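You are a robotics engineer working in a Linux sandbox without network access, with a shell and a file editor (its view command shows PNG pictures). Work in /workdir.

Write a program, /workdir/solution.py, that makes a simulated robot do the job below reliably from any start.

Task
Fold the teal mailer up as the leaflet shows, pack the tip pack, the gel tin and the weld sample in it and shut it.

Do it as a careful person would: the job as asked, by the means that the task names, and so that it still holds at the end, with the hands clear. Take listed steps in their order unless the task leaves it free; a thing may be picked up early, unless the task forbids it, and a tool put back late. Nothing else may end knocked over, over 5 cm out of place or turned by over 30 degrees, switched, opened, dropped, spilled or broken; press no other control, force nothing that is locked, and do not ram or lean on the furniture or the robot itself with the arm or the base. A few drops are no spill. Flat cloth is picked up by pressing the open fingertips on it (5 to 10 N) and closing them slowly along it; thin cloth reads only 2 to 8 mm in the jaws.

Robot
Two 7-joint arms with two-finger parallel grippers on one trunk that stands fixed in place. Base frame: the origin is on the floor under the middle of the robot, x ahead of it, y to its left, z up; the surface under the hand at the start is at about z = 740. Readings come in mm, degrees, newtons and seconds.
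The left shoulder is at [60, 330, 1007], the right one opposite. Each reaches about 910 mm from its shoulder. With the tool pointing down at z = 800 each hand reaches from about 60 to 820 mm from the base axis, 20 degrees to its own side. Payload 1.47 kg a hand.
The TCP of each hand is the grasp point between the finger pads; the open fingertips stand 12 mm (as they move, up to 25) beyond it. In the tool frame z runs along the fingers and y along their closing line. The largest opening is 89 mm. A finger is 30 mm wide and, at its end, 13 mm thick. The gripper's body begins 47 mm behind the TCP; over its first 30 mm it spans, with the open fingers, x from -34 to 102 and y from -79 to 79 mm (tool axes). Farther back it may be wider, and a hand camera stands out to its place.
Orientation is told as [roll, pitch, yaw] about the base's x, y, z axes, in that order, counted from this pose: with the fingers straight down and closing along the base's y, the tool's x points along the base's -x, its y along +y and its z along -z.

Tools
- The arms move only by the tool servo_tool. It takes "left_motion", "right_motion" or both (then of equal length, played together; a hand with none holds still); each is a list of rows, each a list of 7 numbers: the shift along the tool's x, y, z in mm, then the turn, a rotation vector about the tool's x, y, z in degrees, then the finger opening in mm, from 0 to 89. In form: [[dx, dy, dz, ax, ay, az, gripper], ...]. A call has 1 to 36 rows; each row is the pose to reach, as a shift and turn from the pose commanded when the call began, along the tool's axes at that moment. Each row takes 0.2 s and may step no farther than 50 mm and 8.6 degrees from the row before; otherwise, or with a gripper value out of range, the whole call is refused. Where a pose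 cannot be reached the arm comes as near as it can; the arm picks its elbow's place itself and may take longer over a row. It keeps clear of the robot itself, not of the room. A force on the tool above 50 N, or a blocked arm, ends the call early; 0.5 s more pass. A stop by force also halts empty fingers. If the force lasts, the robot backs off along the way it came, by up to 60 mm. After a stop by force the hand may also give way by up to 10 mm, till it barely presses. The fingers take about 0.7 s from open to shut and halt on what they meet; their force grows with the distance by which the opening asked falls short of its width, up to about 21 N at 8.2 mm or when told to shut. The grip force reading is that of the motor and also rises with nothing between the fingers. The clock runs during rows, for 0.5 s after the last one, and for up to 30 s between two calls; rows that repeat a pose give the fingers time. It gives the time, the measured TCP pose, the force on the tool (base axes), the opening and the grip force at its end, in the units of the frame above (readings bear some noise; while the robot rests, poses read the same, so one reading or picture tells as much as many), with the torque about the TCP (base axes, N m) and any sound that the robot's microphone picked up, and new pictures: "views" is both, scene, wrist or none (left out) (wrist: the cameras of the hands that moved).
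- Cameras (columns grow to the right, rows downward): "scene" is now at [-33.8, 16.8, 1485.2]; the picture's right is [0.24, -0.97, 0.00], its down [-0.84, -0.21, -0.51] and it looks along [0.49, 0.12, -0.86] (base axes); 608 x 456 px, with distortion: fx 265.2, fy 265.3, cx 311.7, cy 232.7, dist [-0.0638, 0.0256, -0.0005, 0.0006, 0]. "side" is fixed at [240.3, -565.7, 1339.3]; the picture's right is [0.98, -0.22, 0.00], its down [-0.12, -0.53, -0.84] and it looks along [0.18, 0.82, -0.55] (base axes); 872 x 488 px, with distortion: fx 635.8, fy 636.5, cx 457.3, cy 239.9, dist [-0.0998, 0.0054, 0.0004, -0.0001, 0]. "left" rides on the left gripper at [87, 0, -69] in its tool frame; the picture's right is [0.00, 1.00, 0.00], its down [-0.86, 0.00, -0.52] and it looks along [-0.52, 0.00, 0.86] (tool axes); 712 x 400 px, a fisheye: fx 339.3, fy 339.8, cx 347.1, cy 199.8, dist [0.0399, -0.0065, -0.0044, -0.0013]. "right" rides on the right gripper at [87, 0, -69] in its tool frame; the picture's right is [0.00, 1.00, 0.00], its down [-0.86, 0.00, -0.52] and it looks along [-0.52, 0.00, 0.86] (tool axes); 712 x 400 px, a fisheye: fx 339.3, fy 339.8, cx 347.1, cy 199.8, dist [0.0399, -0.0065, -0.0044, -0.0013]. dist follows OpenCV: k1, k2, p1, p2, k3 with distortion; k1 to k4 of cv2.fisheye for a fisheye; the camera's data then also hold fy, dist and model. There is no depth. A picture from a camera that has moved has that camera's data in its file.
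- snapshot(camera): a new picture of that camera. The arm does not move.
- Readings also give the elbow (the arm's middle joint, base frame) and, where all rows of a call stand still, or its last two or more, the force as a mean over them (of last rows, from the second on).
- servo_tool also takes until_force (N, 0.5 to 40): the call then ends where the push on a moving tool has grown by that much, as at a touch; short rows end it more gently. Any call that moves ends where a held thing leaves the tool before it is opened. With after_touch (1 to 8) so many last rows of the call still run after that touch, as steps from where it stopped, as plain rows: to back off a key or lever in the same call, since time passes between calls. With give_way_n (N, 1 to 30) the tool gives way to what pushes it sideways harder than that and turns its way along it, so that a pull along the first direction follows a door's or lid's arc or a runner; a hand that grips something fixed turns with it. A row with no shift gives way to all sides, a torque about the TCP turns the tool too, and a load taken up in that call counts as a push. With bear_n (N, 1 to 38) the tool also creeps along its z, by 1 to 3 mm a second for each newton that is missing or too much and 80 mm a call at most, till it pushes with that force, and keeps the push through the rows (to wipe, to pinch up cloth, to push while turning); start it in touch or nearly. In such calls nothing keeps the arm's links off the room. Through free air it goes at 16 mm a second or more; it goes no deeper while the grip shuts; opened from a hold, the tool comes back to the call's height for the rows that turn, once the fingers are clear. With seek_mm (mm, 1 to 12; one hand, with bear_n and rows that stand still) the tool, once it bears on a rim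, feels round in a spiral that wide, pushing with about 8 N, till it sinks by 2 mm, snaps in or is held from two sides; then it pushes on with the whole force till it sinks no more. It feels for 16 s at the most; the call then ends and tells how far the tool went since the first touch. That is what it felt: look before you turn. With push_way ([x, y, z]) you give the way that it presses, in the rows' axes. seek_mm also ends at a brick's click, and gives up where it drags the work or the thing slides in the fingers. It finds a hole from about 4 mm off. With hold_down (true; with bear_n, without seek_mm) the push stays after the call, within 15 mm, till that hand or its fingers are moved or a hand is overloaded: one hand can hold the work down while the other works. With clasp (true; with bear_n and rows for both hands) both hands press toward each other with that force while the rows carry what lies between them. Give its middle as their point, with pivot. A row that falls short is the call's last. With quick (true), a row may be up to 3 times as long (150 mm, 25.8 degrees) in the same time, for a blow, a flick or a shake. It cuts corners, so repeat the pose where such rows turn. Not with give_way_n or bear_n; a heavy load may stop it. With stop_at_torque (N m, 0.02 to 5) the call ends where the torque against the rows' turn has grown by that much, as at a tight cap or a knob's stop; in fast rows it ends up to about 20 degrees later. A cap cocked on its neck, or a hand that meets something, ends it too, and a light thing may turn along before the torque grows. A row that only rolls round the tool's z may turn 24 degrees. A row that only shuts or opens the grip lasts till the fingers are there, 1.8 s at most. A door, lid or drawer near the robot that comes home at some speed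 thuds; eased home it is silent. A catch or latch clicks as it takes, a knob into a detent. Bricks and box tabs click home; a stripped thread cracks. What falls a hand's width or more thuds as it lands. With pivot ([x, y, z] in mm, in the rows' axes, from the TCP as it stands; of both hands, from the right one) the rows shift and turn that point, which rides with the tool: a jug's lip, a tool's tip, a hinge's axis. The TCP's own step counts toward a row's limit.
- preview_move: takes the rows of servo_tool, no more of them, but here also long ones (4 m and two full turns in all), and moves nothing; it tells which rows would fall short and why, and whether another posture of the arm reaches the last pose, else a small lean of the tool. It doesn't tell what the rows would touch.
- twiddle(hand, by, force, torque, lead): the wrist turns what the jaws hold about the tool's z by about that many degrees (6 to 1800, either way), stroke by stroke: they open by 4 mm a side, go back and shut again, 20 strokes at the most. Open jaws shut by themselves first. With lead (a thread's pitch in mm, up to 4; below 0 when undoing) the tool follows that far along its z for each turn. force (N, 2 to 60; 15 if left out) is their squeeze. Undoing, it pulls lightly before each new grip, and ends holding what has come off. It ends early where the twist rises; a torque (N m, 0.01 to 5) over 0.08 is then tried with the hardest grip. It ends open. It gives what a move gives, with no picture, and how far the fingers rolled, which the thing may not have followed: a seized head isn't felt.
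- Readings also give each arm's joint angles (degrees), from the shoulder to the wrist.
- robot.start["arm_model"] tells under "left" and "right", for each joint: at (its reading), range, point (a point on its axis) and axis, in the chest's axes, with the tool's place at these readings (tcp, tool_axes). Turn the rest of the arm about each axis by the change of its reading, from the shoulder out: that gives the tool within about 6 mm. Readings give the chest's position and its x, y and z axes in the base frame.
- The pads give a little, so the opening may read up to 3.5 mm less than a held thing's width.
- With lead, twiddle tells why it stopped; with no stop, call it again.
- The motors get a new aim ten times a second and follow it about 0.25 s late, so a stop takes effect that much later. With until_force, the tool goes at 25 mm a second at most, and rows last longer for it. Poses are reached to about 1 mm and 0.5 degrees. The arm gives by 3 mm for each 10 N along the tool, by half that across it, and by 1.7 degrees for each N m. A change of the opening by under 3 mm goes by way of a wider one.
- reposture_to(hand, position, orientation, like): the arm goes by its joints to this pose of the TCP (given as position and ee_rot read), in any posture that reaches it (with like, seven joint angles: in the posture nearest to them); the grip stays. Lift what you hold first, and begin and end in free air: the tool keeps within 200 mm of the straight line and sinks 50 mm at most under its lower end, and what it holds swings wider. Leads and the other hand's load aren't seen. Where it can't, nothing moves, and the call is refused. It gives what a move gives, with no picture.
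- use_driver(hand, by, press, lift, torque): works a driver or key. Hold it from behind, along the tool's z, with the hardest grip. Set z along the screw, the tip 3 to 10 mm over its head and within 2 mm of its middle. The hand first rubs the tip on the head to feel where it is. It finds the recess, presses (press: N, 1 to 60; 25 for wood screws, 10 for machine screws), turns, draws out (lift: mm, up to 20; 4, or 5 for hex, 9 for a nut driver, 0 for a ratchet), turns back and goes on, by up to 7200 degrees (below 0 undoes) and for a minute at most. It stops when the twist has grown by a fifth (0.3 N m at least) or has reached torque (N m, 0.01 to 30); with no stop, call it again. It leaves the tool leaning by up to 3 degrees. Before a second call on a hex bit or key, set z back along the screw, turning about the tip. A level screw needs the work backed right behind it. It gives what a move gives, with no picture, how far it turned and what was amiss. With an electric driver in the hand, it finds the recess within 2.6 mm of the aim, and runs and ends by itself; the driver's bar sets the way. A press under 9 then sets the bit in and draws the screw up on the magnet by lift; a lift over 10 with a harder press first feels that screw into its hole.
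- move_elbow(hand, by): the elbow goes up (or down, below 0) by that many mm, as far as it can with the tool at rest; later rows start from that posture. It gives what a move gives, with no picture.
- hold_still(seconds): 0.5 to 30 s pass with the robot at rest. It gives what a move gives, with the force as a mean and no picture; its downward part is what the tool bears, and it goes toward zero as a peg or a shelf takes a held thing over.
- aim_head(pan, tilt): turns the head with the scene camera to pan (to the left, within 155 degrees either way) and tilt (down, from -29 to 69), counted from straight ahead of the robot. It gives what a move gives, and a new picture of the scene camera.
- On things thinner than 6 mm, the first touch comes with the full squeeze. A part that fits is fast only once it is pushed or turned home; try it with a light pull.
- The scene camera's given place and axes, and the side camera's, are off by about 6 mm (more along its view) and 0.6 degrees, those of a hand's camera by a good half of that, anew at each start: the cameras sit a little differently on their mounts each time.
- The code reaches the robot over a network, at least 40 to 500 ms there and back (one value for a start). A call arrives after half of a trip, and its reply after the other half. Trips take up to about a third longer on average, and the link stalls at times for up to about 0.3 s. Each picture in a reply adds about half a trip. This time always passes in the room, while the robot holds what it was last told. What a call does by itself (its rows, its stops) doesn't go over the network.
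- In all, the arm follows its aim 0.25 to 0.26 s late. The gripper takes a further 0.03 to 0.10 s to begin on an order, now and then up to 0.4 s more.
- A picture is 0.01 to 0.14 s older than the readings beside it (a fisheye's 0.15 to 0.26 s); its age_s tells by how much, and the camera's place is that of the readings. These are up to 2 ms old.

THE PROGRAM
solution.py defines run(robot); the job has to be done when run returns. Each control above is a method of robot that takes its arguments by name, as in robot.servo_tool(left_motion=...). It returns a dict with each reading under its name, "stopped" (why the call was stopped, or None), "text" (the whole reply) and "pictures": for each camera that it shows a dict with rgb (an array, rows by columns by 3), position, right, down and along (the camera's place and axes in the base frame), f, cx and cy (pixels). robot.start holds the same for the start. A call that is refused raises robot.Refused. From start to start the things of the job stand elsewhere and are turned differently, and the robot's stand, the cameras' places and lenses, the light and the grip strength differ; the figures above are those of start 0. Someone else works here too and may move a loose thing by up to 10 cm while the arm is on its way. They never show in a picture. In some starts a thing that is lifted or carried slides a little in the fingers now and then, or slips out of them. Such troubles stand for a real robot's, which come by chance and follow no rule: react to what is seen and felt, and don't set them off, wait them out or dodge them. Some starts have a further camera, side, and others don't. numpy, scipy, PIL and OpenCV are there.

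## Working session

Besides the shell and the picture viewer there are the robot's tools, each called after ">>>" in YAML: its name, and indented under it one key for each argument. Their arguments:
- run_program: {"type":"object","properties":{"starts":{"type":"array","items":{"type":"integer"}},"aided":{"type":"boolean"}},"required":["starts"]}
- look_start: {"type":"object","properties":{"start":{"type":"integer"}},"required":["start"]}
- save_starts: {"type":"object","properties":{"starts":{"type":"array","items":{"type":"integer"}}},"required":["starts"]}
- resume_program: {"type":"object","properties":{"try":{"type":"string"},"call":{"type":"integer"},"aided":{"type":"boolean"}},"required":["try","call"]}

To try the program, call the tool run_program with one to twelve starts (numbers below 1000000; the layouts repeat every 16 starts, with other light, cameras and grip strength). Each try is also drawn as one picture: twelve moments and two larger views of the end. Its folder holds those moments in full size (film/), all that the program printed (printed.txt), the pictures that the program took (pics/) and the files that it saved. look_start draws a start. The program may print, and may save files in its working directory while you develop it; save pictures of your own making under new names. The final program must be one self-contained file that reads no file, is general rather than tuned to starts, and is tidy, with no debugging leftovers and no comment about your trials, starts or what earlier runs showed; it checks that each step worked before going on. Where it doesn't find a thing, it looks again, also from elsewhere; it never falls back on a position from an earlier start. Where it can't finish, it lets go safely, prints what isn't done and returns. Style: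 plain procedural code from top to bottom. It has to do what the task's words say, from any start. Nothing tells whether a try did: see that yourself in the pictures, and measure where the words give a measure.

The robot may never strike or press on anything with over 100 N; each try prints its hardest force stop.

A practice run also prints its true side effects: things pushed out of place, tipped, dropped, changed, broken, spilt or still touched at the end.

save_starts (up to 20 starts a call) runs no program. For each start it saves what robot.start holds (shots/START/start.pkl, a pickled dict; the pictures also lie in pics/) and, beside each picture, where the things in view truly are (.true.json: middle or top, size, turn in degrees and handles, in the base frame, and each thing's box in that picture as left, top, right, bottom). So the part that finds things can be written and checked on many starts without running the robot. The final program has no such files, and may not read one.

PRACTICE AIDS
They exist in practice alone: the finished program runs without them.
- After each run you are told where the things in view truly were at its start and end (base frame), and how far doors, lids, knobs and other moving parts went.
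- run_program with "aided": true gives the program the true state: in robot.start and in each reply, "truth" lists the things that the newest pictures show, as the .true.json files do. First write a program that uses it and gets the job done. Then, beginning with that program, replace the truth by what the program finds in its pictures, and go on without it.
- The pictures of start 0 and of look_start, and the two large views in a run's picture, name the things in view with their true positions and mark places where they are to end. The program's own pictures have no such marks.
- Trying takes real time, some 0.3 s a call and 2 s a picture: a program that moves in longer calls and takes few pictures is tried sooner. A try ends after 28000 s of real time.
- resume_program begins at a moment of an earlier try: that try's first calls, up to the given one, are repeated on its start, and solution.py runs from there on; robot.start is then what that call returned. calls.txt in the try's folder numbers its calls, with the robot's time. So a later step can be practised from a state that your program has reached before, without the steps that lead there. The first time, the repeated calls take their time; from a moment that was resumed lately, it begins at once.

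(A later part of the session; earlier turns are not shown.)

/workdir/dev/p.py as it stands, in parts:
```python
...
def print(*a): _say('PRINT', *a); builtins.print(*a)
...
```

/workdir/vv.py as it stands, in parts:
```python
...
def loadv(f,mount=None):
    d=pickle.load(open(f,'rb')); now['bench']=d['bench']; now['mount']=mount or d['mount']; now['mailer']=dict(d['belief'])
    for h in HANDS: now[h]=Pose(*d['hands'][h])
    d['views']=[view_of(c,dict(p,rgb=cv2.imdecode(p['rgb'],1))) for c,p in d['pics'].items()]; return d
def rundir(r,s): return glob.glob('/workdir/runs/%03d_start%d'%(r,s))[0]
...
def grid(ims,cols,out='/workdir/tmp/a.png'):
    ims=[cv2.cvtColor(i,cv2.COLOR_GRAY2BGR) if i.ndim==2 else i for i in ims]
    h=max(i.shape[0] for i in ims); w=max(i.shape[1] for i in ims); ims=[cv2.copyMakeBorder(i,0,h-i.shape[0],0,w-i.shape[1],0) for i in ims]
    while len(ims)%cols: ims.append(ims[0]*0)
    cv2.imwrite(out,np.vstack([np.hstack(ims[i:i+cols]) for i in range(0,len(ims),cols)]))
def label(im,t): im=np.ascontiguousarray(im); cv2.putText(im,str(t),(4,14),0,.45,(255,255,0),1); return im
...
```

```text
truly, parts that move: teal mailer right inner wall turns from 90 (shut) to 0 (open) degrees: -0 at the start, -5.2 to 113.1 on the way, 94.9 at the end; teal mailer right wall top turns from 90 (shut) to 0 (open) degrees: -0 at the start, -0.5 to 90.7 on the way, 84.4 at the end; teal mailer front wall turns from 90 (shut) to 0 (open) degrees: 0 at the start, 0 to 149.5 on the way, 85.5 at the end; teal mailer right back ear turns from 90 (shut) to 0 (open) degrees: 0 at the start, -25.3 to 146.5 on the way, 89.4 at the end; teal mailer right outer wall turns from 90 (shut) to 0 (open) degrees: -0 at the start, -0.1 to 90.6 on the way, 89.5 at the end; teal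 mailer left front ear turns from 90 (shut) to 0 (open) degrees: -0 at the start, -38.5 to 149.7 on the way, 89.4 at the end; teal mailer right front ear turns from 90 (shut) to 0 (open) degrees: -0 at the start, -38.5 to 149.3 on the way, 89.4 at the end; teal mailer right lid wing turns from 90 (shut) to 0 (open) degrees: 0 at the start, 0 to 164.2 on the way, 92.4 at the end
pack: a finger met the tip pack
shut_lid: the left hand cannot reach its place
shut_lid: the left hand cannot reach its place
shut_lid: the left hand cannot reach its place
shut_lid: the left hand cannot reach its place
Not done: the left hand cannot reach its place.

start 86: the program ran to its end; ended at 1384 s after 744 calls; force stops 0; side effects: none; picture: runs/065_start86/film.png
truly, at the start (base frame, mm): teal mailer middle [356.0, 192.0, 741.0], turned -87.0 degrees; tip pack middle [318.0, -99.0, 748.0], turned 40.0 degrees; teal mailer inside top [360.0, 192.0, 743.0], turned -87.0 degrees; gel tin middle [546.0, 7.0, 749.0], turned -179.0 degrees; weld sample middle [474.0, -100.0, 749.0], turned 172.0 degrees; teal mailer left back ear middle [429.0, 308.0, 741.0], turned to 0.0 degrees (shut 90.0, open 0.0); teal mailer left lid wing middle [510.0, 303.0, 741.0], turned to 0.0 degrees (shut 90.0, open 0.0); teal mailer back wall middle [436.0, 196.0, 741.0], turned to -0.0 degrees (shut 90.0, open 0.0); teal mailer left outer wall middle [349.0, 314.0, 741.0], turned to -0.0 degrees (shut 90.0, open 0.0); teal mailer left wall top middle [347.0, 346.0, 741.0], turned to -0.0 degrees (shut 90.0, open 0.0); teal mailer lid middle [515.0, 200.0, 741.0], turned to -0.0 degrees (shut 90.0, open 0.0); teal mailer left inner wall middle [346.0, 378.0, 741.0],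 turned to -0.0 degrees (shut 90.0, open 0.0); teal mailer right inner wall middle [365.0, 6.0, 741.0], turned to -0.0 degrees (shut 90.0, open 0.0); teal mailer left front ear middle [271.0, 300.0, 741.0], turned to -0.0 degrees (shut 90.0, open 0.0); teal mailer tuck flap middle [590.0, 204.0, 741.0], turned to -0.0 degrees (shut 90.0, open 0.0); teal mailer right wall top middle [364.0, 37.0, 741.0], turned to -0.0 degrees (shut 90.0, open 0.0)
truly, at the end (base frame, mm): teal mailer middle [379.0, 258.0, 741.0], turned -110.0 degrees; tip pack middle [393.0, 299.0, 751.0], turned 158.0 degrees; teal mailer inside top [383.0, 256.0, 743.0], turned -110.0 degrees; gel tin middle [363.0, 216.0, 752.0], turned -143.0 degrees; weld sample middle [379.0, 260.0, 752.0], turned 159.0 degrees; teal mailer left wall top middle [410.0, 342.0, 800.0], turned to 78.0 degrees (shut 90.0, open 0.0); teal mailer left front ear middle [381.0, 353.0, 770.0], turned to 89.4 degrees (shut 90.0, open 0.0); teal mailer left lid wing middle [408.0, 334.0, 776.0], turned to 90.3 degrees (shut 90.0, open 0.0); teal mailer left outer wall middle [411.0, 345.0, 771.0], turned to 89.6 degrees (shut 90.0, open 0.0); teal mailer left inner wall middle [409.0, 339.0, 773.0], turned to 101.2 degrees (shut 90.0, open 0.0); practice torch middle [416.0, 670.0, 801.0], turned -90.0 degrees; teal mailer left back ear middle [437.0, 332.0, 769.0], turned to 89.5 degrees (shut 90.0, open 0.0); teal mailer lid middle [379.0, 258.0, 797.0], turned to 91.3 degrees (shut 90.0, open 0.0); teal mailer front wall middle [329.0, 276.0, 770.0], turned to 86.4 degrees (shut 90.0, open 0.0); teal mailer tuck flap middle [333.0, 275.0, 769.0], turned to 88.1 degrees (shut 90.0, open 0.0); teal mailer back wall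 middle [427.0, 240.0, 771.0], turned to 91.3 degrees (shut 90.0, open 0.0)
truly, parts that move: teal mailer left back ear turns from 90 (shut) to 0 (open) degrees: 0 at the start, -22.6 to 144.3 on the way, 89.5 at the end; teal mailer left lid wing turns from 90 (shut) to 0 (open) degrees: 0 at the start, 0 to 159 on the way, 90.3 at the end; teal mailer back wall turns from 90 (shut) to 0 (open) degrees: -0 at the start, -0 to 146.1 on the way, 91.3 at the end; teal mailer left outer wall turns from 90 (shut) to 0 (open) degrees: -0 at the start, -0.1 to 90.5 on the way, 89.6 at the end; teal mailer left wall top turns from 90 (shut) to 0 (open) degrees: -0 at the start, -0 to 90 on the way, 78 at the end; teal mailer lid turns from 90 (shut) to 0 (open) degrees: -0 at the start, -1.6 to 91.3 on the way, 91.3 at the end; teal mailer left inner wall turns from 90 (shut) to 0 (open) degrees: -0 at the start, -4.7 to 117.8 on the way, 101.2 at the end; teal mailer right inner wall turns from 90 (shut) to 0 (open) degrees: -0 at the start, -8.7 to 116.2 on the way, 94.5 at the end
The mailer is folded, packed and shut.

start 89: the program ran to its end; ended at 1260 s after 759 calls; force stops 0; side effects: none; picture: runs/065_start89/film.png
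truly, at the start (base frame, mm): teal mailer middle [339.0, 279.0, 741.0], turned -72.0 degrees; tip pack middle [280.0, -48.0, 748.0], turned 10.0 degrees; teal mailer inside top [343.0, 280.0, 743.0], turned -72.0 degrees; gel tin middle [336.0, -122.0, 749.0], turned -141.0 degrees; weld sample middle [524.0, -73.0, 749.0], turned -49.0 degrees; teal mailer right inner wall middle [397.0, 102.0, 741.0], turned to -0.0 degrees (shut 90.0, open 0.0); teal mailer lid middle [491.0, 328.0, 741.0], turned to -0.0 degrees (shut 90.0, open 0.0); teal mailer left lid wing middle [459.0, 426.0, 741.0], turned to 0.0 degrees (shut 90.0, open 0.0); teal mailer tuck flap middle [562.0, 352.0, 741.0], turned to -0.0 degrees (shut 90.0, open 0.0); teal mailer back wall middle [416.0, 304.0, 741.0], turned to -0.0 degrees (shut 90.0, open 0.0); teal mailer right wall top middle [387.0, 131.0, 741.0], turned to -0.0 degrees (shut 90.0, open 0.0); teal mailer left back ear middle [379.0, 410.0, 741.0], turned to 0.0 degrees (shut 90.0, open 0.0); teal mailer right lid wing middle [523.0, 230.0, 741.0], turned to 0.0 degrees (shut 90.0, open 0.0); teal mailer right outer wall middle [377.0, 162.0, 741.0], turned to -0.0 degrees (shut 90.0, open 0.0); teal mailer right back ear middle [449.0, 196.0, 741.0], turned to 0.0 degrees (shut 90.0, open 0.0); teal mailer left outer wall middle [301.0, 395.0, 741.0], turned to -0.0 degrees (shut 90.0, open 0.0)
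truly, at the end (base frame, mm): teal mailer middle [371.0, 245.0, 741.0], turned -111.0 degrees; tip pack middle [388.0, 286.0, 751.0], turned -22.0 degrees; teal mailer inside top [375.0, 243.0, 743.0], turned -111.0 degrees; gel tin middle [358.0, 207.0, 752.0], turned -107.0 degrees; weld sample middle [372.0, 247.0, 752.0], turned -22.0 degrees; teal mailer left wall top middle [403.0, 329.0, 800.0], turned to 79.1 degrees (shut 90.0, open 0.0); teal mailer left front ear middle [372.0, 341.0, 772.0], turned to 89.4 degrees (shut 90.0, open 0.0); teal mailer left lid wing middle [401.0, 320.0, 776.0], turned to 92.6 degrees (shut 90.0, open 0.0); teal mailer left outer wall middle [404.0, 332.0, 771.0], turned to 89.6 degrees (shut 90.0, open 0.0); teal mailer left inner wall middle [402.0, 326.0, 773.0], turned to 100.1 degrees (shut 90.0, open 0.0); practice torch middle [367.0, 670.0, 801.0], turned -90.0 degrees; teal mailer left back ear middle [429.0, 319.0, 769.0], turned to 89.5 degrees (shut 90.0, open 0.0); teal mailer lid middle [371.0, 245.0, 797.0], turned to 91.3 degrees (shut 90.0, open 0.0); teal mailer front wall middle [319.0, 264.0, 770.0], turned to 82.3 degrees (shut 90.0, open 0.0); teal mailer tuck flap middle [325.0, 262.0, 769.0], turned to 88.0 degrees (shut 90.0, open 0.0); teal mailer back wall middle [419.0, 227.0, 771.0], turned to 91.3 degrees (shut 90.0, open 0.0)
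truly, parts that move: teal mailer right inner wall turns from 90 (shut) to 0 (open) degrees: -0 at the start, -4.3 to 116.5 on the way, 101.3 at the end; teal mailer lid turns from 90 (shut) to 0 (open) degrees: -0 at the start, -3 to 91.3 on the way, 91.3 at the end; teal mailer left lid wing turns from 90 (shut) to 0 (open) degrees: 0 at the start, 0 to 164.9 on the way, 92.6 at the end; teal mailer tuck flap turns from 90 (shut) to 0 (open) degrees: -0 at the start, -1.3 to 106.7 on the way, 88 at the end; teal mailer back wall turns from 90 (shut) to 0 (open) degrees: -0 at the start, -0 to 145.6 on the way, 91.3 at the end; teal mailer right wall top turns from 90 (shut) to 0 (open) degrees: -0 at the start, -0.7 to 90.7 on the way, 77.8 at the end; teal mailer left back ear turns from 90 (shut) to 0 (open) degrees: 0 at the start, -21.3 to 144.2 on the way, 89.5 at the end; teal mailer right lid wing turns from 90 (shut) to 0 (open) degrees: 0 at the start, 0 to 162 on the way, 91.8 at the end
The mailer is folded, packed and shut.

start 90: the program ran to its end; ended at 1730 s after 1030 calls; force stops 0; side effects: sample box is still touched; sample box lid is still touched; sample box flap is still touched; picture: runs/065_start90/film.png
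truly, at the start (base frame, mm): teal mailer middle [325.0, 155.0, 741.0], turned -68.0 degrees; tip pack middle [324.0, -168.0, 748.0], turned 170.0 degrees; teal mailer inside top [329.0, 157.0, 743.0], turned -68.0 degrees; gel tin middle [426.0, -144.0, 749.0], turned 2.0 degrees; weld sample middle [534.0, -118.0, 749.0], turned -175.0 degrees; teal mailer right inner wall middle [394.0, -18.0, 741.0], turned to -0.0 degrees (shut 90.0, open 0.0); teal mailer back wall middle [400.0, 185.0, 741.0], turned to -0.0 degrees (shut 90.0, open 0.0); teal mailer right wall top middle [382.0, 11.0, 741.0], turned to -0.0 degrees (shut 90.0, open 0.0); teal mailer lid middle [473.0, 214.0, 741.0], turned to -0.0 degrees (shut 90.0, open 0.0); teal mailer left back ear middle [357.0, 289.0, 741.0], turned to 0.0 degrees (shut 90.0, open 0.0); teal mailer left lid wing middle [435.0, 310.0, 741.0], turned to 0.0 degrees (shut 90.0, open 0.0); teal mailer right outer wall middle [370.0, 41.0, 741.0], turned to -0.0 degrees (shut 90.0, open 0.0); teal mailer left outer wall middle [279.0, 269.0, 741.0], turned to -0.0 degrees (shut 90.0, open 0.0); teal mailer tuck flap middle [543.0, 242.0, 741.0], turned to -0.0 degrees (shut 90.0, open 0.0); teal mailer right back ear middle [440.0, 80.0, 741.0], turned to 0.0 degrees (shut 90.0, open 0.0); teal mailer right lid wing middle [511.0, 119.0, 741.0], turned to 0.0 degrees (shut 90.0, open 0.0)
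truly, at the end (base frame, mm): teal mailer middle [252.0, 253.0, 741.0], turned -122.0 degrees; tip pack middle [280.0, 292.0, 751.0], turned 143.0 degrees; teal mailer inside top [255.0, 251.0, 743.0], turned -122.0 degrees; gel tin middle [231.0, 216.0, 752.0], turned 32.0 degrees; weld sample middle [256.0, 259.0, 752.0], turned -36.0 degrees; teal mailer tuck flap middle [241.0, 260.0, 875.0], turned to 98.2 degrees (shut 90.0, open 0.0); teal mailer lid middle [277.0, 237.0, 844.0], turned to 25.5 degrees (shut 90.0, open 0.0); teal mailer back wall middle [295.0, 226.0, 771.0], turned to 90.3 degrees (shut 90.0, open 0.0); teal mailer right lid wing middle [217.0, 179.0, 836.0], turned to 91.9 degrees (shut 90.0, open 0.0); teal mailer left lid wing middle [304.0, 317.0, 836.0], turned to 90.7 degrees (shut 90.0, open 0.0); teal mailer left back ear middle [325.0, 314.0, 769.0], turned to 89.5 degrees (shut 90.0, open 0.0); teal mailer left wall top middle [300.0, 329.0, 800.0], turned to 76.8 degrees (shut 90.0, open 0.0); teal mailer left inner wall middle [298.0, 326.0, 773.0], turned to 102.3 degrees (shut 90.0, open 0.0); teal mailer right wall top middle [204.0, 177.0, 800.0], turned to 82.3 degrees (shut 90.0, open 0.0); teal mailer left outer wall middle [302.0, 332.0, 771.0], turned to 89.7 degrees (shut 90.0, open 0.0); teal mailer front wall middle [205.0, 282.0, 770.0], turned to 83.0 degrees (shut 90.0, open 0.0)
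truly, parts that move: teal mailer right inner wall turns from 90 (shut) to 0 (open) degrees: -0 at the start, -5.6 to 117.1 on the way, 96.9 at the end; teal mailer back wall turns from 90 (shut) to 0 (open) degrees: -0 at the start, -0 to 147.4 on the way, 90.3 at the end; teal mailer right wall top turns from 90 (shut) to 0 (open) degrees: -0 at the start, -0.5 to 91.4 on the way, 82.3 at the end; teal mailer lid turns from 90 (shut) to 0 (open) degrees: -0 at the start, -18 to 83 on the way, 25.5 at the end; teal mailer left back ear turns from 90 (shut) to 0 (open) degrees: 0 at the start, -25.9 to 144.9 on the way, 89.5 at the end; teal mailer left lid wing turns from 90 (shut) to 0 (open) degrees: 0 at the start, 0 to 161.5 on the way, 90.7 at the end; teal mailer right outer wall turns from 90 (shut) to 0 (open) degrees: -0 at the start, -0.2 to 90.5 on the way, 89.6 at the end; teal mailer left outer wall turns from 90 (shut) to 0 (open) degrees: -0 at the start, -0.1 to 90.5 on the way, 89.7 at the end
pack: the weld sample is not in the box
pack: a finger met the weld sample
fold_wing: the right hand cannot reach its place
shut_lid: the lid stands at 51 degrees
shut_lid: the mailer has moved
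shut_lid: the right hand cannot reach its place
shut_lid: the right hand cannot reach its place
Not done: the right hand cannot reach its place.

start 91: the program ran to its end; ended at 1520 s after 887 calls; force stops 0; side effects: none; picture: runs/065_start91/film.png
truly, at the start (base frame, mm): teal mailer middle [367.0, 165.0, 741.0], turned -90.0 degrees; tip pack middle [251.0, -191.0, 748.0], turned -174.0 degrees; teal mailer inside top [371.0, 165.0, 743.0], turned -90.0 degrees; gel tin middle [353.0, -122.0, 749.0], turned 15.0 degrees; weld sample middle [273.0, -77.0, 749.0], turned -141.0 degrees; teal mailer right inner wall middle [367.0, -21.0, 741.0], turned to -0.0 degrees (shut 90.0, open 0.0); teal mailer back wall middle [447.0, 165.0, 741.0], turned to -0.0 degrees (shut 90.0, open 0.0); teal mailer right wall top middle [367.0, 10.0, 741.0], turned to -0.0 degrees (shut 90.0, open 0.0); teal mailer left back ear middle [445.0, 278.0, 741.0], turned to 0.0 degrees (shut 90.0, open 0.0); teal mailer left outer wall middle [366.0, 287.0, 741.0], turned to -0.0 degrees (shut 90.0, open 0.0); teal mailer lid middle [526.0, 166.0, 741.0], turned to -0.0 degrees (shut 90.0, open 0.0); teal mailer right back ear middle [446.0, 53.0, 741.0], turned to 0.0 degrees (shut 90.0, open 0.0); teal mailer right outer wall middle [367.0, 42.0, 741.0], turned to -0.0 degrees (shut 90.0, open 0.0); teal mailer left lid wing middle [526.0, 269.0, 741.0], turned to 0.0 degrees (shut 90.0, open 0.0); teal mailer left wall top middle [366.0, 320.0, 741.0], turned to -0.0 degrees (shut 90.0, open 0.0); teal mailer front wall middle [286.0, 165.0, 741.0], turned to 0.0 degrees (shut 90.0, open 0.0)
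truly, at the end (base frame, mm): teal mailer middle [249.0, 301.0, 741.0], turned -112.0 degrees; tip pack middle [266.0, 345.0, 751.0], turned 156.0 degrees; teal mailer inside top [253.0, 299.0, 743.0], turned -112.0 degrees; gel tin middle [233.0, 261.0, 752.0], turned 48.0 degrees; weld sample middle [249.0, 303.0, 752.0], turned -24.0 degrees; teal mailer tuck flap middle [255.0, 298.0, 893.0], turned to 83.1 degrees (shut 90.0, open 0.0); teal mailer lid middle [290.0, 284.0, 848.0], turned to 19.4 degrees (shut 90.0, open 0.0); teal mailer back wall middle [299.0, 280.0, 771.0], turned to 84.8 degrees (shut 90.0, open 0.0); teal mailer left lid wing middle [302.0, 367.0, 843.0], turned to 92.4 degrees (shut 90.0, open 0.0); teal mailer left back ear middle [312.0, 373.0, 771.0], turned to 89.4 degrees (shut 90.0, open 0.0); teal mailer left wall top middle [283.0, 384.0, 800.0], turned to 77.1 degrees (shut 90.0, open 0.0); teal mailer right lid wing middle [241.0, 216.0, 843.0], turned to 91.1 degrees (shut 90.0, open 0.0); teal mailer left inner wall middle [281.0, 381.0, 773.0], turned to 102.0 degrees (shut 90.0, open 0.0); teal mailer left outer wall middle [284.0, 387.0, 771.0], turned to 89.6 degrees (shut 90.0, open 0.0); teal mailer left front ear middle [255.0, 395.0, 770.0], turned to 89.4 degrees (shut 90.0, open 0.0); teal mailer right back ear middle [244.0, 205.0, 771.0], turned to 89.4 degrees (shut 90.0, open 0.0)
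truly, parts that move: teal mailer right inner wall turns from 90 (shut) to 0 (open) degrees: -0 at the start, -5.9 to 117.3 on the way, 95.9 at the end; teal mailer back wall turns from 90 (shut) to 0 (open) degrees: -0 at the start, -0 to 145.6 on the way, 84.8 at the end; teal mailer right wall top turns from 90 (shut) to 0 (open) degrees: -0 at the start, -0.6 to 91.3 on the way, 83.3 at the end; teal mailer left back ear turns from 90 (shut) to 0 (open) degrees: 0 at the start, -21 to 145.3 on the way, 89.4 at the end; teal mailer left outer wall turns from 90 (shut) to 0 (open) degrees: -0 at the start, -0.1 to 90.5 on the way, 89.6 at the end; teal mailer lid turns from 90 (shut) to 0 (open) degrees: -0 at the start, -8.8 to 84.9 on the way, 19.4 at the end; teal mailer right back ear turns from 90 (shut) to 0 (open) degrees: 0 at the start, -21 to 144.6 on the way, 89.4 at the end; teal mailer right outer wall turns from 90 (shut) to 0 (open) degrees: -0 at the start, -0.1 to 90.5 on the way, 89.5 at the end
shut_lid: the lid stands at 51 degrees
shut_lid: the mailer has moved
shut_lid: the right hand cannot reach its place
shut_lid: the right hand cannot reach its place
Not done: the right hand cannot reach its place.

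start 92: the program ran to its end; ended at 1453 s after 770 calls; force stops 0; side effects: none; picture: runs/065_start92/film.png
truly, at the start (base frame, mm): teal mailer middle [402.0, 185.0, 741.0], turned -52.0 degrees; tip pack middle [287.0, -97.0, 748.0], turned -6.0 degrees; teal mailer inside top [405.0, 187.0, 743.0], turned -52.0 degrees; gel tin middle [444.0, -77.0, 749.0], turned -74.0 degrees; weld sample middle [545.0, -191.0, 749.0], turned 178.0 degrees; teal mailer back wall middle [465.0, 235.0, 741.0], turned to -0.0 degrees (shut 90.0, open 0.0); teal mailer right front ear middle [409.0, 48.0, 741.0], turned to -0.0 degrees (shut 90.0, open 0.0); teal mailer right inner wall middle [517.0, 39.0, 741.0], turned to -0.0 degrees (shut 90.0, open 0.0); teal mailer left outer wall middle [326.0, 281.0, 741.0], turned to -0.0 degrees (shut 90.0, open 0.0); teal mailer left back ear middle [394.0, 322.0, 741.0], turned to 0.0 degrees (shut 90.0, open 0.0); teal mailer front wall middle [339.0, 135.0, 741.0], turned to 0.0 degrees (shut 90.0, open 0.0); teal mailer right wall top middle [498.0, 64.0, 741.0], turned to -0.0 degrees (shut 90.0, open 0.0); teal mailer left wall top middle [306.0, 306.0, 741.0], turned to -0.0 degrees (shut 90.0, open 0.0); teal mailer left front ear middle [270.0, 224.0, 741.0], turned to -0.0 degrees (shut 90.0, open 0.0); teal mailer lid middle [527.0, 284.0, 741.0], turned to -0.0 degrees (shut 90.0, open 0.0); teal mailer left lid wing middle [463.0, 365.0, 741.0], turned to 0.0 degrees (shut 90.0, open 0.0)
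truly, at the end (base frame, mm): teal mailer middle [372.0, 234.0, 741.0], turned -114.0 degrees; tip pack middle [390.0, 273.0, 751.0], turned -26.0 degrees; teal mailer inside top [376.0, 232.0, 743.0], turned -114.0 degrees; gel tin middle [356.0, 195.0, 752.0], turned -41.0 degrees; weld sample middle [371.0, 236.0, 752.0], turned -25.0 degrees; practice torch middle [366.0, 620.0, 801.0], turned -90.0 degrees; teal mailer left wall top middle [409.0, 316.0, 800.0], turned to 75.7 degrees (shut 90.0, open 0.0); teal mailer left front ear middle [381.0, 329.0, 771.0], turned to 89.4 degrees (shut 90.0, open 0.0); teal mailer left outer wall middle [411.0, 319.0, 771.0], turned to 89.7 degrees (shut 90.0, open 0.0); teal mailer left lid wing middle [406.0, 307.0, 776.0], turned to 93.4 degrees (shut 90.0, open 0.0); teal mailer left inner wall middle [408.0, 313.0, 773.0], turned to 103.4 degrees (shut 90.0, open 0.0); teal mailer left back ear middle [435.0, 305.0, 769.0], turned to 89.5 degrees (shut 90.0, open 0.0); teal mailer lid middle [373.0, 234.0, 797.0], turned to 91.3 degrees (shut 90.0, open 0.0); teal mailer front wall middle [323.0, 256.0, 770.0], turned to 85.0 degrees (shut 90.0, open 0.0); teal mailer tuck flap middle [328.0, 254.0, 769.0], turned to 88.1 degrees (shut 90.0, open 0.0); teal mailer back wall middle [419.0, 213.0, 771.0], turned to 91.3 degrees (shut 90.0, open 0.0)
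truly, parts that move: teal mailer back wall turns from 90 (shut) to 0 (open) degrees: -0 at the start, -0 to 145.7 on the way, 91.3 at the end; teal mailer right front ear turns from 90 (shut) to 0 (open) degrees: -0 at the start, -29.8 to 148.6 on the way, 89.4 at the end; teal mailer right inner wall turns from 90 (shut) to 0 (open) degrees: -0 at the start, -3.2 to 119.1 on the way, 96.6 at the end; teal mailer left outer wall turns from 90 (shut) to 0 (open) degrees: -0 at the start, -0.1 to 90.5 on the way, 89.7 at the end; teal mailer left back ear turns from 90 (shut) to 0 (open) degrees: 0 at the start, -21.6 to 143.5 on the way, 89.5 at the end; teal mailer front wall turns from 90 (shut) to 0 (open) degrees: 0 at the start, 0 to 147.4 on the way, 85 at the end; teal mailer right wall top turns from 90 (shut) to 0 (open) degrees: -0 at the start, -2.3 to 90.6 on the way, 82.7 at the end; teal mailer left wall top turns from 90 (shut) to 0 (open) degrees: -0 at the start, -0 to 88.3 on the way, 75.7 at the end
The mailer is folded, packed and shut.

start 94: the program ran to its end; ended at 1281 s after 717 calls; force stops 0; side effects: none; picture: runs/065_start94/film.png
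truly, at the start (base frame, mm): teal mailer middle [436.0, 187.0, 741.0], turned -71.0 degrees; tip pack middle [379.0, -166.0, 748.0], turned -162.0 degrees; teal mailer inside top [439.0, 189.0, 743.0], turned -71.0 degrees; gel tin middle [392.0, -34.0, 749.0], turned -1.0 degrees; weld sample middle [536.0, -146.0, 749.0], turned -135.0 degrees; teal mailer left back ear middle [473.0, 320.0, 741.0], turned to 0.0 degrees (shut 90.0, open 0.0); teal mailer left outer wall middle [395.0, 303.0, 741.0], turned to -0.0 degrees (shut 90.0, open 0.0); teal mailer left wall top middle [385.0, 334.0, 741.0], turned to -0.0 degrees (shut 90.0, open 0.0); teal mailer back wall middle [512.0, 214.0, 741.0], turned to -0.0 degrees (shut 90.0, open 0.0); teal mailer left inner wall middle [374.0, 363.0, 741.0], turned to -0.0 degrees (shut 90.0, open 0.0); teal mailer left lid wing middle [553.0, 337.0, 741.0], turned to 0.0 degrees (shut 90.0, open 0.0); teal mailer left front ear middle [324.0, 268.0, 741.0], turned to -0.0 degrees (shut 90.0, open 0.0); teal mailer lid middle [586.0, 240.0, 741.0], turned to -0.0 degrees (shut 90.0, open 0.0); teal mailer front wall middle [360.0, 161.0, 741.0], turned to 0.0 degrees (shut 90.0, open 0.0); teal mailer right back ear middle [547.0, 107.0, 741.0], turned to 0.0 degrees (shut 90.0, open 0.0); teal mailer tuck flap middle [657.0, 264.0, 741.0], turned to -0.0 degrees (shut 90.0, open 0.0)
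truly, at the end (base frame, mm): teal mailer middle [390.0, 251.0, 741.0], turned -107.0 degrees; tip pack middle [403.0, 294.0, 751.0], turned -17.0 degrees; teal mailer inside top [393.0, 250.0, 743.0], turned -107.0 degrees; gel tin middle [374.0, 206.0, 752.0], turned 28.0 degrees; weld sample middle [390.0, 253.0, 752.0], turned -17.0 degrees; practice torch middle [417.0, 620.0, 801.0], turned -90.0 degrees; teal mailer left wall top middle [416.0, 337.0, 800.0], turned to 78.3 degrees (shut 90.0, open 0.0); teal mailer left front ear middle [385.0, 347.0, 772.0], turned to 89.4 degrees (shut 90.0, open 0.0); teal mailer left lid wing middle [415.0, 329.0, 776.0], turned to 90.6 degrees (shut 90.0, open 0.0); teal mailer left outer wall middle [417.0, 340.0, 771.0], turned to 89.6 degrees (shut 90.0, open 0.0); teal mailer left inner wall middle [415.0, 333.0, 773.0], turned to 100.8 degrees (shut 90.0, open 0.0); teal mailer left back ear middle [443.0, 328.0, 769.0], turned to 89.5 degrees (shut 90.0, open 0.0); teal mailer lid middle [390.0, 251.0, 797.0], turned to 91.3 degrees (shut 90.0, open 0.0); teal mailer front wall middle [337.0, 267.0, 770.0], turned to 82.8 degrees (shut 90.0, open 0.0); teal mailer tuck flap middle [343.0, 265.0, 769.0], turned to 88.0 degrees (shut 90.0, open 0.0); teal mailer back wall middle [438.0, 236.0, 771.0], turned to 91.3 degrees (shut 90.0, open 0.0)
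truly, parts that move: teal mailer left back ear turns from 90 (shut) to 0 (open) degrees: 0 at the start, -23.2 to 143.7 on the way, 89.5 at the end; teal mailer left outer wall turns from 90 (shut) to 0 (open) degrees: -0 at the start, -0.1 to 90.5 on the way, 89.6 at the end; teal mailer left wall top turns from 90 (shut) to 0 (open) degrees: -0 at the start, -2.9 to 87.7 on the way, 78.3 at the end; teal mailer back wall turns from 90 (shut) to 0 (open) degrees: -0 at the start, -0 to 146.3 on the way, 91.3 at the end; teal mailer left inner wall turns from 90 (shut) to 0 (open) degrees: -0 at the start, -1.9 to 114.1 on the way, 100.8 at the end; teal mailer left lid wing turns from 90 (shut) to 0 (open) degrees: 0 at the start, 0 to 160.1 on the way, 90.6 at the end; teal mailer left front ear turns from 90 (shut) to 0 (open) degrees: -0 at the start, -27.9 to 151.5 on the way, 89.4 at the end; teal mailer lid turns from 90 (shut) to 0 (open) degrees: -0 at the start, -3.2 to 91.3 on the way, 91.3 at the end
The mailer is folded, packed and shut.
```

```bash
cd /workdir; for s in 80 81 82 86 89 90 92 94 83; do echo "== $s $(grep LAYOUT runs/065_start$s/log.txt)"; W=190 ./lg2 65 $s "checkpoint fold_wing_left" "PRINT" | grep "bend_tuck_in<shut_lid r\|shut_lid r" | grep -v "hover<\|travel<\|crease_tuck\|bear<" | sed -n '8,15p' | sed 's/bend_tuck_in<shut_lid r//; s/shut_lid r//; s/tuck flap/T/; s/ e[0-9.]* / /' | cut -d' ' -f2- | tr '\n' '|'; echo; done
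```

```text
== 80 LAYOUT 0 [113]
 [-1 -3 129] F [0 -3 4] g 32.8 lid:29, T:107 | [0 -14 117] F [-1 -1 3] g 33.3 lid:39, T:109 | [0 -21 104] F [-2 -2 4] g 34.8 gf4 lid:50, T:107, x:392 | [0 -27 92] F [0 -3 4] g 34.8 gf5 lid:60, T:105 | [0 -32 77] F [0 -4 4] g 37.0 gf4 fr:84, lid:71, T:99 | [1 -30 77] F [1 1 3] g 40.3 gf3 | [1 -35 78] F [2 0 3] g 48.2 fr:83, lid:73, T:98 | [1 -41 81] F [0 1 3] g 59.3 x:390 |
== 81 LAYOUT 1 [117]
 [1 -4 128] F [3 -1 5] g 34.8 gf4 lid:28, T:105 | [0 -14 116] F [-1 -2 4] g 32.9 gf2 lid:40, T:110 | [1 -20 103] F [0 -1 4] g 34.0 gf4 lid:51, x:381, yaw:-107 | [1 -27 91] F [-1 -2 3] g 34.0 gf4 lid:61, T:106 | [1 -26 76] F [0 2 4] g 39.8 gf6 fr:83, lid:70, T:109 | [0 -29 78] F [0 1 2] g 38.5 lid:72, T:98 | [0 -29 78] F [0 1 2] g 38.5 | [0 -35 78] F [-1 1 3] g 48.0 lid:74 |
== 82 LAYOUT 2 [120]
 [-1 -3 128] F [-1 -1 4] g 33.6 gf2 lid:28, T:111 | [-1 -3 128] F [-1 -1 4] g 33.6 gf2 | [-1 -11 116] F [0 -2 7] g 33.6 gf3 lid:38, T:115 | [-1 -20 103] F [-1 -3 5] g 33.6 gf4 lid:49, T:118 | [-1 -25 91] F [-1 -3 4] g 33.6 gf4 lid:59 | [1 -27 74] F [0 0 1] g 40.7 fr:91, lid:72, T:104, x:385, y:248 | [0 -31 77] F [0 0 2] g 38.4 | [0 -31 77] F [0 0 2] g 38.4 |
== 86 LAYOUT 6 [120]
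 [0 -3 130] F [1 -2 5] g 33.1 lid:29, T:105 | [-1 -11 115] F [1 -1 4] g 32.7 gf5 lid:38, T:115 | [-2 -19 103] F [1 -2 5] g 32.7 gf4 lid:50, y:257 | [-2 -24 92] F [-2 -1 4] g 33.1 gf4 lid:59, T:112 | [-1 -27 75] F [0 -1 3] g 38.7 gf5 lid:72, T:105, x:385 | [0 -31 76] F [1 0 3] g 38.7 fr:86, lid:74, T:100 | [0 -36 76] F [0 0 0] g 48.0 lid:75, x:382 | [0 -41 79] F [0 1 2] g 58.7 |
== 89 LAYOUT 9 [117]
 [1 -1 130] F [-1 -1 5] g 34.4 gf3 lid:28, T:105 | [1 -13 118] F [1 -2 7] g 33.2 gf4 lid:39, T:107 | [1 -22 104] F [-1 -3 5] g 33.2 gf4 lid:51 | [1 -26 91] F [1 -2 5] g 33.2 gf4 lid:62, T:102, x:378 | [1 -29 76] F [-1 -3 5] g 37.6 fr:82, lid:72, T:98 | [2 -29 76] F [0 2 3] g 38.4 x:376 | [2 -35 77] F [1 2 3] g 48.8 lid:74 | [2 -40 78] F [1 0 2] g 58.4 lid:76 |
== 90 LAYOUT 10 [120]
 [0 -4 129] F [-1 -2 4] g 34.1 gf3 lid:29, T:103 | [0 -12 117] F [1 -3 6] g 32.6 gf4 lid:39, T:110 | [0 -21 104] F [-1 -3 6] g 32.7 gf4 lid:50, T:108 | [0 -27 92] F [1 -2 4] g 32.7 gf4 lid:60, T:106, y:185 | [-2 -26 88] F [6 2 20] g 43.6 gf16 fr:91, lid:59, T:103, x:362, y:188 | [-2 -27 89] F [6 5 21] g 43.6 gf16 fr:87, T:98 | [1 -37 77] F [1 1 2] g 47.8 fr:83, lid:74, T:62, x:359, y:186 | [1 -43 79] F [0 0 2] g 58.7 |
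== 92 LAYOUT 12 [113]
 [0 7 136] F [-1 -1 5] g 33.6 | [0 -3 127] F [-1 -1 3] g 34.0 gf3 lid:29, T:109, x:374 | [0 -3 127] F [-1 -1 3] g 34.0 gf3 | [0 -13 117] F [-1 -1 5] g 34.5 gf4 lid:39 | [-1 -21 104] F [1 -1 6] g 34.5 gf4 lid:50 | [-1 -27 92] F [-1 -3 4] g 34.5 gf4 lid:60, T:106, x:376 | [0 -29 76] F [1 -3 5] g 35.8 gf2 fr:85, lid:73, T:99, x:378 | [1 -31 75] F [0 0 1] g 41.6 |
== 94 LAYOUT 14 [120]
 [0 -1 128] F [-1 0 3] g 34.7 gf4 lid:27, T:108 | [0 -11 117] F [1 -2 6] g 33.9 gf4 lid:38, T:109 | [0 -20 105] F [0 -3 6] g 33.9 gf4 lid:49 | [0 -25 91] F [-1 -1 3] g 33.9 gf5 lid:60, T:105, x:399, y:247 | [1 -27 76] F [-1 0 4] g 39.2 gf6 fr:83, lid:71, T:100 | [1 -29 78] F [-1 1 3] g 39.5 gf3 T:98, x:396, y:249 | [1 -35 79] F [0 1 3] g 48.8 | [1 -41 81] F [0 0 3] g 58.7 lid:73, x:394 |
== 83 LAYOUT 3 [98]
 [-1 -3 130] F [-1 -1 4] g 33.8 lid:26, T:108 | [0 -16 119] F [-2 1 2] g 35.8 gf4 lid:37, T:104 | [0 -29 105] F [2 -3 4] g 35.7 gf4 lid:51, T:99 | [0 -32 92] F [0 -1 3] g 35.2 gf3 lid:61, T:95, x:425 | [0 -32 76] F [3 -5 6] g 39.7 gf6 fr:90, lid:72, T:89, x:428, yaw:-100 | [0 -33 75] F [0 -1 2] g 39.1 gf3 lid:74, T:82 | [0 -36 77] F [0 2 3] g 48.4 T:59 | [0 -43 78] F [0 1 3] g 58.0 lid:77, x:426 |
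```

```bash
cd /workdir; W=170 ./lg2 65 83 "PRINT shut_lid: the lid stands" | grep -v "posture\|let_go" | awk '!/hover<|travel</ || /x:|y:|lid:/' | head -48; echo; W=200 ./lg2 65 84 "checkpoint fold_wing_left" PRINT | tail -7;  W=200 ./lg2 65 85 "checkpoint fold_wing_left" PRINT | tail -5
```

```text
PRINT shut_lid:the lid stands at 51 degrees
 look look_afresh err [-1.4 0.8 0. ] {L fr ear:-7, L bk ear:-9, L inner:9, R fr ear:-10, R bk ear:-11, R top:-10} mis 0.00 {bk:89, base:0, fr:90, lid:56} 9s
 look look<look err [0.1 -0.5 -0.5] {L fr ear:-7, L bk ear:-9, L inner:8, R fr ear:-9, R bk ear:-11, R top:-10} mis 0.00 {bk:92, lid:51, tuck flap:47} 2s
1356 shut_lid l [-18 82 30] F [-1 0 4] g 89.4 e3.2 
1357 shut_lid l [-15 67 30] F [0 0 1] g 88.6 e1.1 
 look look<look err [0.6 -0.4 -0.4] {L fr ear:-7, L bk ear:-9, L inner:8, R fr ear:-9, R bk ear:-11, R top:-10} mis 0.04 {bk:92, lid:51, tuck flap:46} 1s
 look look<look err [1.5 -1. -0.4] {tuck flap:-14, L fr ear:-8, L bk ear:-9, L inner:8, R fr ear:-9, R bk ear:-11, R top:-10} mis 0.02 {bk:90, lid:54, tuck flap:34} 1s
1370 bend_tuck_in<shut_lid r [0 -49 156] F [0 0 0] g 88.9 e1.3 
1371 bend_tuck_in<shut_lid r [1 -49 117] F [-1 0 1] g 88.9 e0.9 
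1372 bend_tuck_in<shut_lid r [0 -34 116] F [0 1 1] g 88.9 e0.9 lid:48, tuck flap:52 
1373 bend_tuck_in<shut_lid r [0 -33 109] F [0 -1 1] g 88.9 e1.2 tuck flap:56 
1374 bend_tuck_in<shut_lid r [-1 -29 102] F [0 -1 0] g 88.9 e1.5 tuck flap:63 
1375 bend_tuck_in<shut_lid r [1 -24 96] F [-1 -1 1] g 88.9 e1.3 lid:46, tuck flap:70 
1376 bend_tuck_in<shut_lid r [1 -16 92] F [0 -1 1] g 88.9 e0.6 lid:43, tuck flap:81 
1377 bend_tuck_in<shut_lid r [0 -8 87] F [0 -2 0] g 88.9 e0.2 lid:41, tuck flap:93 
1378 bend_tuck_in<shut_lid r [0 -2 87] F [2 -5 5] g 88.9 e5.0 bk:90, tuck flap:98 
1379 bend_tuck_in<shut_lid r [-2 5 90] F [4 -10 11] g 88.9 e10.8 bk:87, tuck flap:101, x:428 
1382 bend_tuck_in<shut_lid r [2 -11 114] F [0 0 -2] g 32.9 gf4 e1.9 base:6, bk:83, lid:5, tuck flap:144, x:383, y:260 
1384 shut_lid r [0 -19 100] F [1 0 -1] g 32.9 gf3 e1.0 base:0, lid:18, x:373, y:263 
1384 shut_lid r [1 -24 90] F [-2 1 3] g 32.4 gf4 e1.5 lid:29, tuck flap:146 
1386 shut_lid r [0 -26 84] F [4 0 14] g 40.0 gf7 e9.3 base:2, lid:38, tuck flap:138, x:375, y:265 
1388 shut_lid r [0 -27 87] F [6 0 15] g 40.8 gf8 e11.5 base:0, lid:31 
1389 shut_lid r [0 -32 90] F [6 2 18] g 51.9 gf9 e13.4 lid:27, tuck flap:123 
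1390 shut_lid r [0 -36 93] F [4 4 19] g 62.0 gf9 e15.6 tuck flap:109 
1392 shut_lid r [0 -45 92] F [5 2 19] g 73.3 gf9 e14.9 lid:33, tuck flap:92 
1393 shut_lid r [0 -47 91] F [11 2 26] g 74.4 gf12 e20.0 lid:34 
1394 shut_lid r [-1 -47 90] F [12 2 30] g 75.2 gf15 e23.7 lid:37, y:267 
1395 bear<shut_lid r [-1 -47 91] F [7 2 25] g 74.5 gf12 e20.4 lid:35, tuck flap:91 
1396 bear<shut_lid r [-1 -47 92] F [5 4 19] g 74.1 gf12 e16.6 
1397 bear<shut_lid r [-1 -50 93] F [0 3 15] g 73.8 gf9 e12.0 bk:87, lid:28 
1398 bear<shut_lid r [0 -51 94] F [1 2 10] g 73.8 gf8 e8.2 bk:89, lid:26 
1398 bear<shut_lid r [0 -51 94] F [-1 3 9] g 73.3 gf7 e6.4 
1404 shut_lid r [0 -54 110] F [0 0 0] g 69.8 e2.1 lid:19, tuck flap:84, x:367, y:265 
1404 shut_lid r [0 -54 110] F [0 0 0] g 69.8 e2.1 
1405 shut_lid r [1 -55 229] F [0 0 -1] g 69.8 e0.8 lid:24, tuck flap:79 
1407 shut_lid l [-115 105 152] F [1 0 1] g 88.4 e2.3 
 look look<look err [1.2 1.2 1.3] {tuck flap:-34, L fr ear:-8, L bk ear:-8, L inner:9, R fr ear:-9, R bk ear:-11, R top:-10} mis 0.02 {lid:23} 3s
PRINT shut_lid:the mailer has moved
 look look_afresh err [-1.1 0.9 0.5] {L fr ear:-8, L bk ear:-8, L inner:9, R fr ear:-9, R bk ear:-11, R top:-10} mis 0.00 {bk:87, base:1, fr:91, lid:27} 13s
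 look look<look err [0.2 0.9 0.8] {L fr ear:-8, L bk ear:-8, L inner:8, R fr ear:-9, R bk ear:-11, R top:-10} mis 0.03 {bk:89, lid:23, tuck flap:80} 2s
1466 shut_lid l [-14 85 31] F [-1 0 3] g 89.2 e3.1 
1467 shut_lid l [-15 70 31] F [-1 0 2] g 88.8 e2.4 
 look look<look err [0.5 1. 0.8] {L fr ear:-8, L bk ear:-8, L inner:8, R fr ear:-9, R bk ear:-10, R top:-10} mis 0.05 {bk:89, lid:25, tuck flap:78} 2s
 look look<look err [0.8 0.4 1.6] {L fr ear:-8, L bk ear:-8, L inner:8, R fr ear:-9, R bk ear:-10, R top:-10} mis 0.04 {bk:89, lid:26, tuck flap:75} 1s
1480 bend_tuck_in<shut_lid r [2 -9 178] F [0 0 0] g 88.7 e1.5 
1482 bend_tuck_in<shut_lid r [0 -10 139] F [0 0 0] g 88.7 e0.9 
1483 bend_tuck_in<shut_lid r [-1 6 139] F [0 1 -1] g 88.7 e1.6 
1484 bend_tuck_in<shut_lid r [0 3 129] F [0 0 1] g 88.7 e0.5 

== checkpoint fold_wing_L 1186.6 real 2675 err [1.3 1.6 -0.2] {L fr ear:-9, L bk ear:-12, R fr ear:-8, R bk ear:-13, R top:-11, R inner:6}
 posture L [18 -26 -30 120 -13 84 82]
 posture R [-115 28 146 120 -15 84 126]
 posture R [-67 24 118 140 -26 30 -89]
1214 travel<hover l [-78 117 253] F [1 0 0] g 88.9 e0.0 L hand out of reach, approached as far as the arm can:row 19 (row 19:the arm is stretched; short by 7.0 mm and 3.0 degrees)
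PRINT shut_lid:the L hand cannot reach its place
 posture L [18 -26 -30 120 -13 84 82]
 posture R [-115 28 146 120 -16 84 126]
 posture R [-44 21 98 131 -24 30 -93]
1170 travel<hover l [-81 114 255] F [1 1 0] g 89.0 e0.0 L hand out of reach, approached as far as the arm can:row 19 (row 19:the arm is stretched; short by 11.0 mm and 5.0 degrees)
PRINT shut_lid:the L hand cannot reach its place
```

```bash
cd /workdir; W=200 ./lg2 65 90 "checkpoint pack_geltin" "checkpoint fold_wing_right" | grep -v "posture\|let_go" | sed 's/{[^}]*ear[^}]*}//' | awk '!/hover<|travel</ || /x:|y:|lid:|reach|held/' | head -50; echo; W=200 ./lg2 65 85 "checkpoint fold_side_right" "checkpoint pack_tip" | grep -v "posture\|let_go" | sed 's/{[^}]*ear[^}]*}//' | awk '!/hover<|travel</ || /x:|y:|lid:|reach|held/' | head -12
```

```text
== checkpoint pack_geltin 994.7 real 2261 err [-0.1 1. 0.2] 
 item weld sample [531. -117. 6.] ([534.0, -118.0, 749.0], -175.0, 0)
 item weld sample [534. -117. 6.] ([534.0, -118.0, 749.0], -175.0, 0)
1017 pick<pack r [159 311 40] F [0 0 0] g 29.3 e4.1 
1019 pick<pack r [161 312 6] F [0 0 0] g 29.3 e1.4 
1025 pick<pack r [161 312 8] F [0 -1 4] g 4.4 gf6 e1.0 
1027 pick<pack r [161 312 93] F [0 0 -1] g 4.4 gf6 e1.4 
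 look lay_in<pack err [-0.6 1. 0.1]  mis 0.00 {} 0s
 look look<look err [-0.5 0.6 0.2]  mis 0.01 {} 0s
1042 lay_in<pack r [-3 -1 14] F [-1 0 1] g 4.4 gf6 e1.2 
1044 lay_in<pack r [-3 -1 14] F [0 1 0] g 10.9 e1.2 
1046 lay_in<pack r [-3 0 108] F [0 0 0] g 10.9 e2.5 
 look has_arrived<pack err [0. 0.6 0.2]  mis 0.01 {} 0s
1051 has_arrived<pack r [247 -17 129] F [0 0 0] g 88.9 e4.0 
PRINT pack:the weld sample is not in the box
 look look_afresh err [-0.5 0.6 0.1]  mis 0.01 {bk:83, base:-1, fr:86, lid:0} 9s
 look has_arrived<pack err [0.2 0.4 0.2]  mis 0.01 {} 0s
1084 has_arrived<pack r [249 -19 128] F [0 0 0] g 88.9 e2.6 
 item weld sample [645. -18. 174.] ([355.0, 187.0, 752.0], -32.0, 0)
 item weld sample [645. -18. 174.] ([355.0, 187.0, 752.0], -32.0, 0)
1112 pick<pack r [18 356 39] F [-1 0 0] g 29.5 e3.1 
1113 pick<pack r [18 355 26] F [0 0 0] g 29.5 e0.0 stopped in row 5 (R hand): changed by as much as was asked
PRINT pack:a finger met the weld sample
 look look_afresh err [-0.4 0.8 0. ]  mis 0.01 {bk:82, base:-1, fr:86, lid:1} 10s
 look has_arrived<pack err [0.2 0.4 0.2]  mis 0.01 {} 0s
1151 has_arrived<pack r [251 -18 130] F [0 0 0] g 89.1 e2.5 
 item weld sample [669. -6. 96.] ([355.0, 187.0, 752.0], -32.0, 0)
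 item weld sample [669. -9. 99.] ([355.0, 187.0, 752.0], -32.0, 0)
1175 pick<pack r [-1 371 40] F [0 0 0] g 29.3 e1.5 
1177 pick<pack r [-2 369 10] F [0 -2 3] g 29.3 e1.9 
1178 pick<pack r [-2 370 9] F [0 0 0] g 0.0 gf23 e0.6 
1180 pick<pack r [-3 371 93] F [1 0 0] g 0.0 gf22 e1.7 
 look lay_in<pack err [-0.3 0.3 0.1]  mis 0.00 {} 1s
 look look<look err [-0.2 0.3 0.2]  mis 0.01 {} 0s
1194 lay_in<pack r [-3 -1 22] F [0 0 1] g 0.0 gf23 e0.0 stopped in row 18 (R hand): changed by as much as was asked
1195 lay_in<pack r [-2 -1 22] F [0 0 1] g 10.9 e1.4 
1197 lay_in<pack r [0 -1 110] F [-1 0 0] g 10.9 e0.7 
 look has_arrived<pack err [0.4 0.9 0.2]  mis 0.01 {} 0s
1202 has_arrived<pack r [249 -21 132] F [0 -1 0] g 88.2 e1.8 
== checkpoint pack_weldsample 1203.3 real 2686 err [0.4 0.9 0.2] 
 look look<look err [0.5 -0. 0.2]  mis 0.02 {bk:84, lid:1, R lid wing:0} 2s
1227 pinch_wall<fold_wing l [-88 -28 85] F [1 1 -1] g 29.4 e2.0 
1229 pinch_wall<fold_wing l [-91 -29 34] F [0 0 1] g 29.4 e1.1 
1231 pinch_wall<fold_wing l [-91 -29 34] F [0 1 -1] g 9.7 gf28 e0.9 L top:80, L inner:101 
1232 pinch_wall<fold_wing l [-91 -29 34] F [1 0 0] g 9.7 gf28 e0.9 
1232 bear<pinch_wall l [-91 -29 34] F [1 -2 5] g 9.7 gf28 e1.2 
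 look look<look err [-0.5 -0.6 0.4]  mis 0.03 {bk:83, lid:1} 1s
1236 fold_wing r [162 113 130] F [0 0 -1] g 57.5 e0.0 R hand out of reach, approached as far as the arm can:row 1 (row 1:the arm would meet the robots body; short by 14.0 mm and 0.0 degrees)
PRINT fold_wing:the R hand cannot reach its place
 look look_afresh err [-0.4 1.5 0.3]  mis 0.00 {bk:83, base:-1, fr:86, lid:1} 13s

== checkpoint fold_side_R 835.1 real 1979 err [0.5 0.5 0.2] 
 item tip pack [378. -87. 42.] ([380.0, -85.0, 748.0], 45.0, 0)
 item tip pack [381. -84. 45.] ([380.0, -85.0, 748.0], 45.0, 0)
863 pick<pack r [328 51 38] F [-1 0 0] g 66.1 e1.6 
864 pick<pack r [328 51 17] F [2 1 2] g 66.1 e0.0 stopped in row 6 (R hand): changed by as much as was asked
PRINT pack:a finger met the tip pack
 look look_afresh err [1.1 -1.2 0.1]  mis 0.00 {bk:81, base:-1, fr:87, lid:4} 13s
 item tip pack [387. -33. 51.] ([388.0, -32.0, 748.0], 51.0, 0)
 item tip pack [390. -33. 51.] ([388.0, -32.0, 748.0], 51.0, 0)
902 pick<pack r [275 43 37] F [0 -1 0] g 66.0 e1.7 
904 pick<pack r [276 44 8] F [0 0 0] g 66.0 e1.1 
906 pick<pack r [276 44 3] F [-1 0 0] g 40.0 gf28 e1.0 
```

```bash
cd /workdir; cat > t1.py <<'E'
from vv import *
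ims=[]
fs=sorted(glob.glob(rundir(65,90)+'/v*.pkl')); fs=[f for f in fs if 'has_arr' in f or 'find_item' in f or 'lay_in' in f]; print([f[-26:] for f in fs])
for f in fs[-9:]:
    d=loadv(f); v=d['views'][-1]; ims.append(label(cv2.resize(v['rgb'][:,:,::-1],(570,320)),f[-28:-4])); print(f[-28:-4],[(d['truth'][n]['centre'],d['truth'][n]['tilt']) for n in ('weld sample','teal mailer')])
grid(ims,3)
E
python3 t1.py
```

```text
['03_find_item-find_item.pkl', '14_find_item-find_item.pkl', 'rt90/v0927_lay_in-pack.pkl', 'v0942_has_arrived-pack.pkl', '54_find_item-find_item.pkl', '63_find_item-find_item.pkl', 'rt90/v0974_lay_in-pack.pkl', 'v0991_has_arrived-pack.pkl', '04_find_item-find_item.pkl', '13_find_item-find_item.pkl', 'rt90/v1033_lay_in-pack.pkl', 'v1048_has_arrived-pack.pkl', 'v1081_has_arrived-pack.pkl', '92_find_item-find_item.pkl', '04_find_item-find_item.pkl', '06_find_item-find_item.pkl', 'v1147_has_arrived-pack.pkl', '58_find_item-find_item.pkl', '68_find_item-find_item.pkl', '71_find_item-find_item.pkl', 'rt90/v1184_lay_in-pack.pkl', 'v1199_has_arrived-pack.pkl']
1092_find_item-find_item [([355.0, 187.0, 752.0], 0), ([354.0, 184.0, 741.0], 0)]
1104_find_item-find_item [([355.0, 187.0, 752.0], 0), ([354.0, 184.0, 741.0], 0)]
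1106_find_item-find_item [([355.0, 187.0, 752.0], 0), ([354.0, 184.0, 741.0], 0)]
0/v1147_has_arrived-pack [([355.0, 187.0, 752.0], 0), ([354.0, 184.0, 741.0], 0)]
1158_find_item-find_item [([355.0, 187.0, 752.0], 0), ([354.0, 184.0, 741.0], 0)]
1168_find_item-find_item [([355.0, 187.0, 752.0], 0), ([354.0, 184.0, 741.0], 0)]
1171_find_item-find_item [([355.0, 187.0, 752.0], 0), ([354.0, 184.0, 741.0], 0)]
tart90/v1184_lay_in-pack [([355.0, 187.0, 752.0], 0), ([354.0, 184.0, 741.0], 0)]
0/v1199_has_arrived-pack [([357.0, 191.0, 752.0], 0), ([354.0, 184.0, 741.0], 0)]
```

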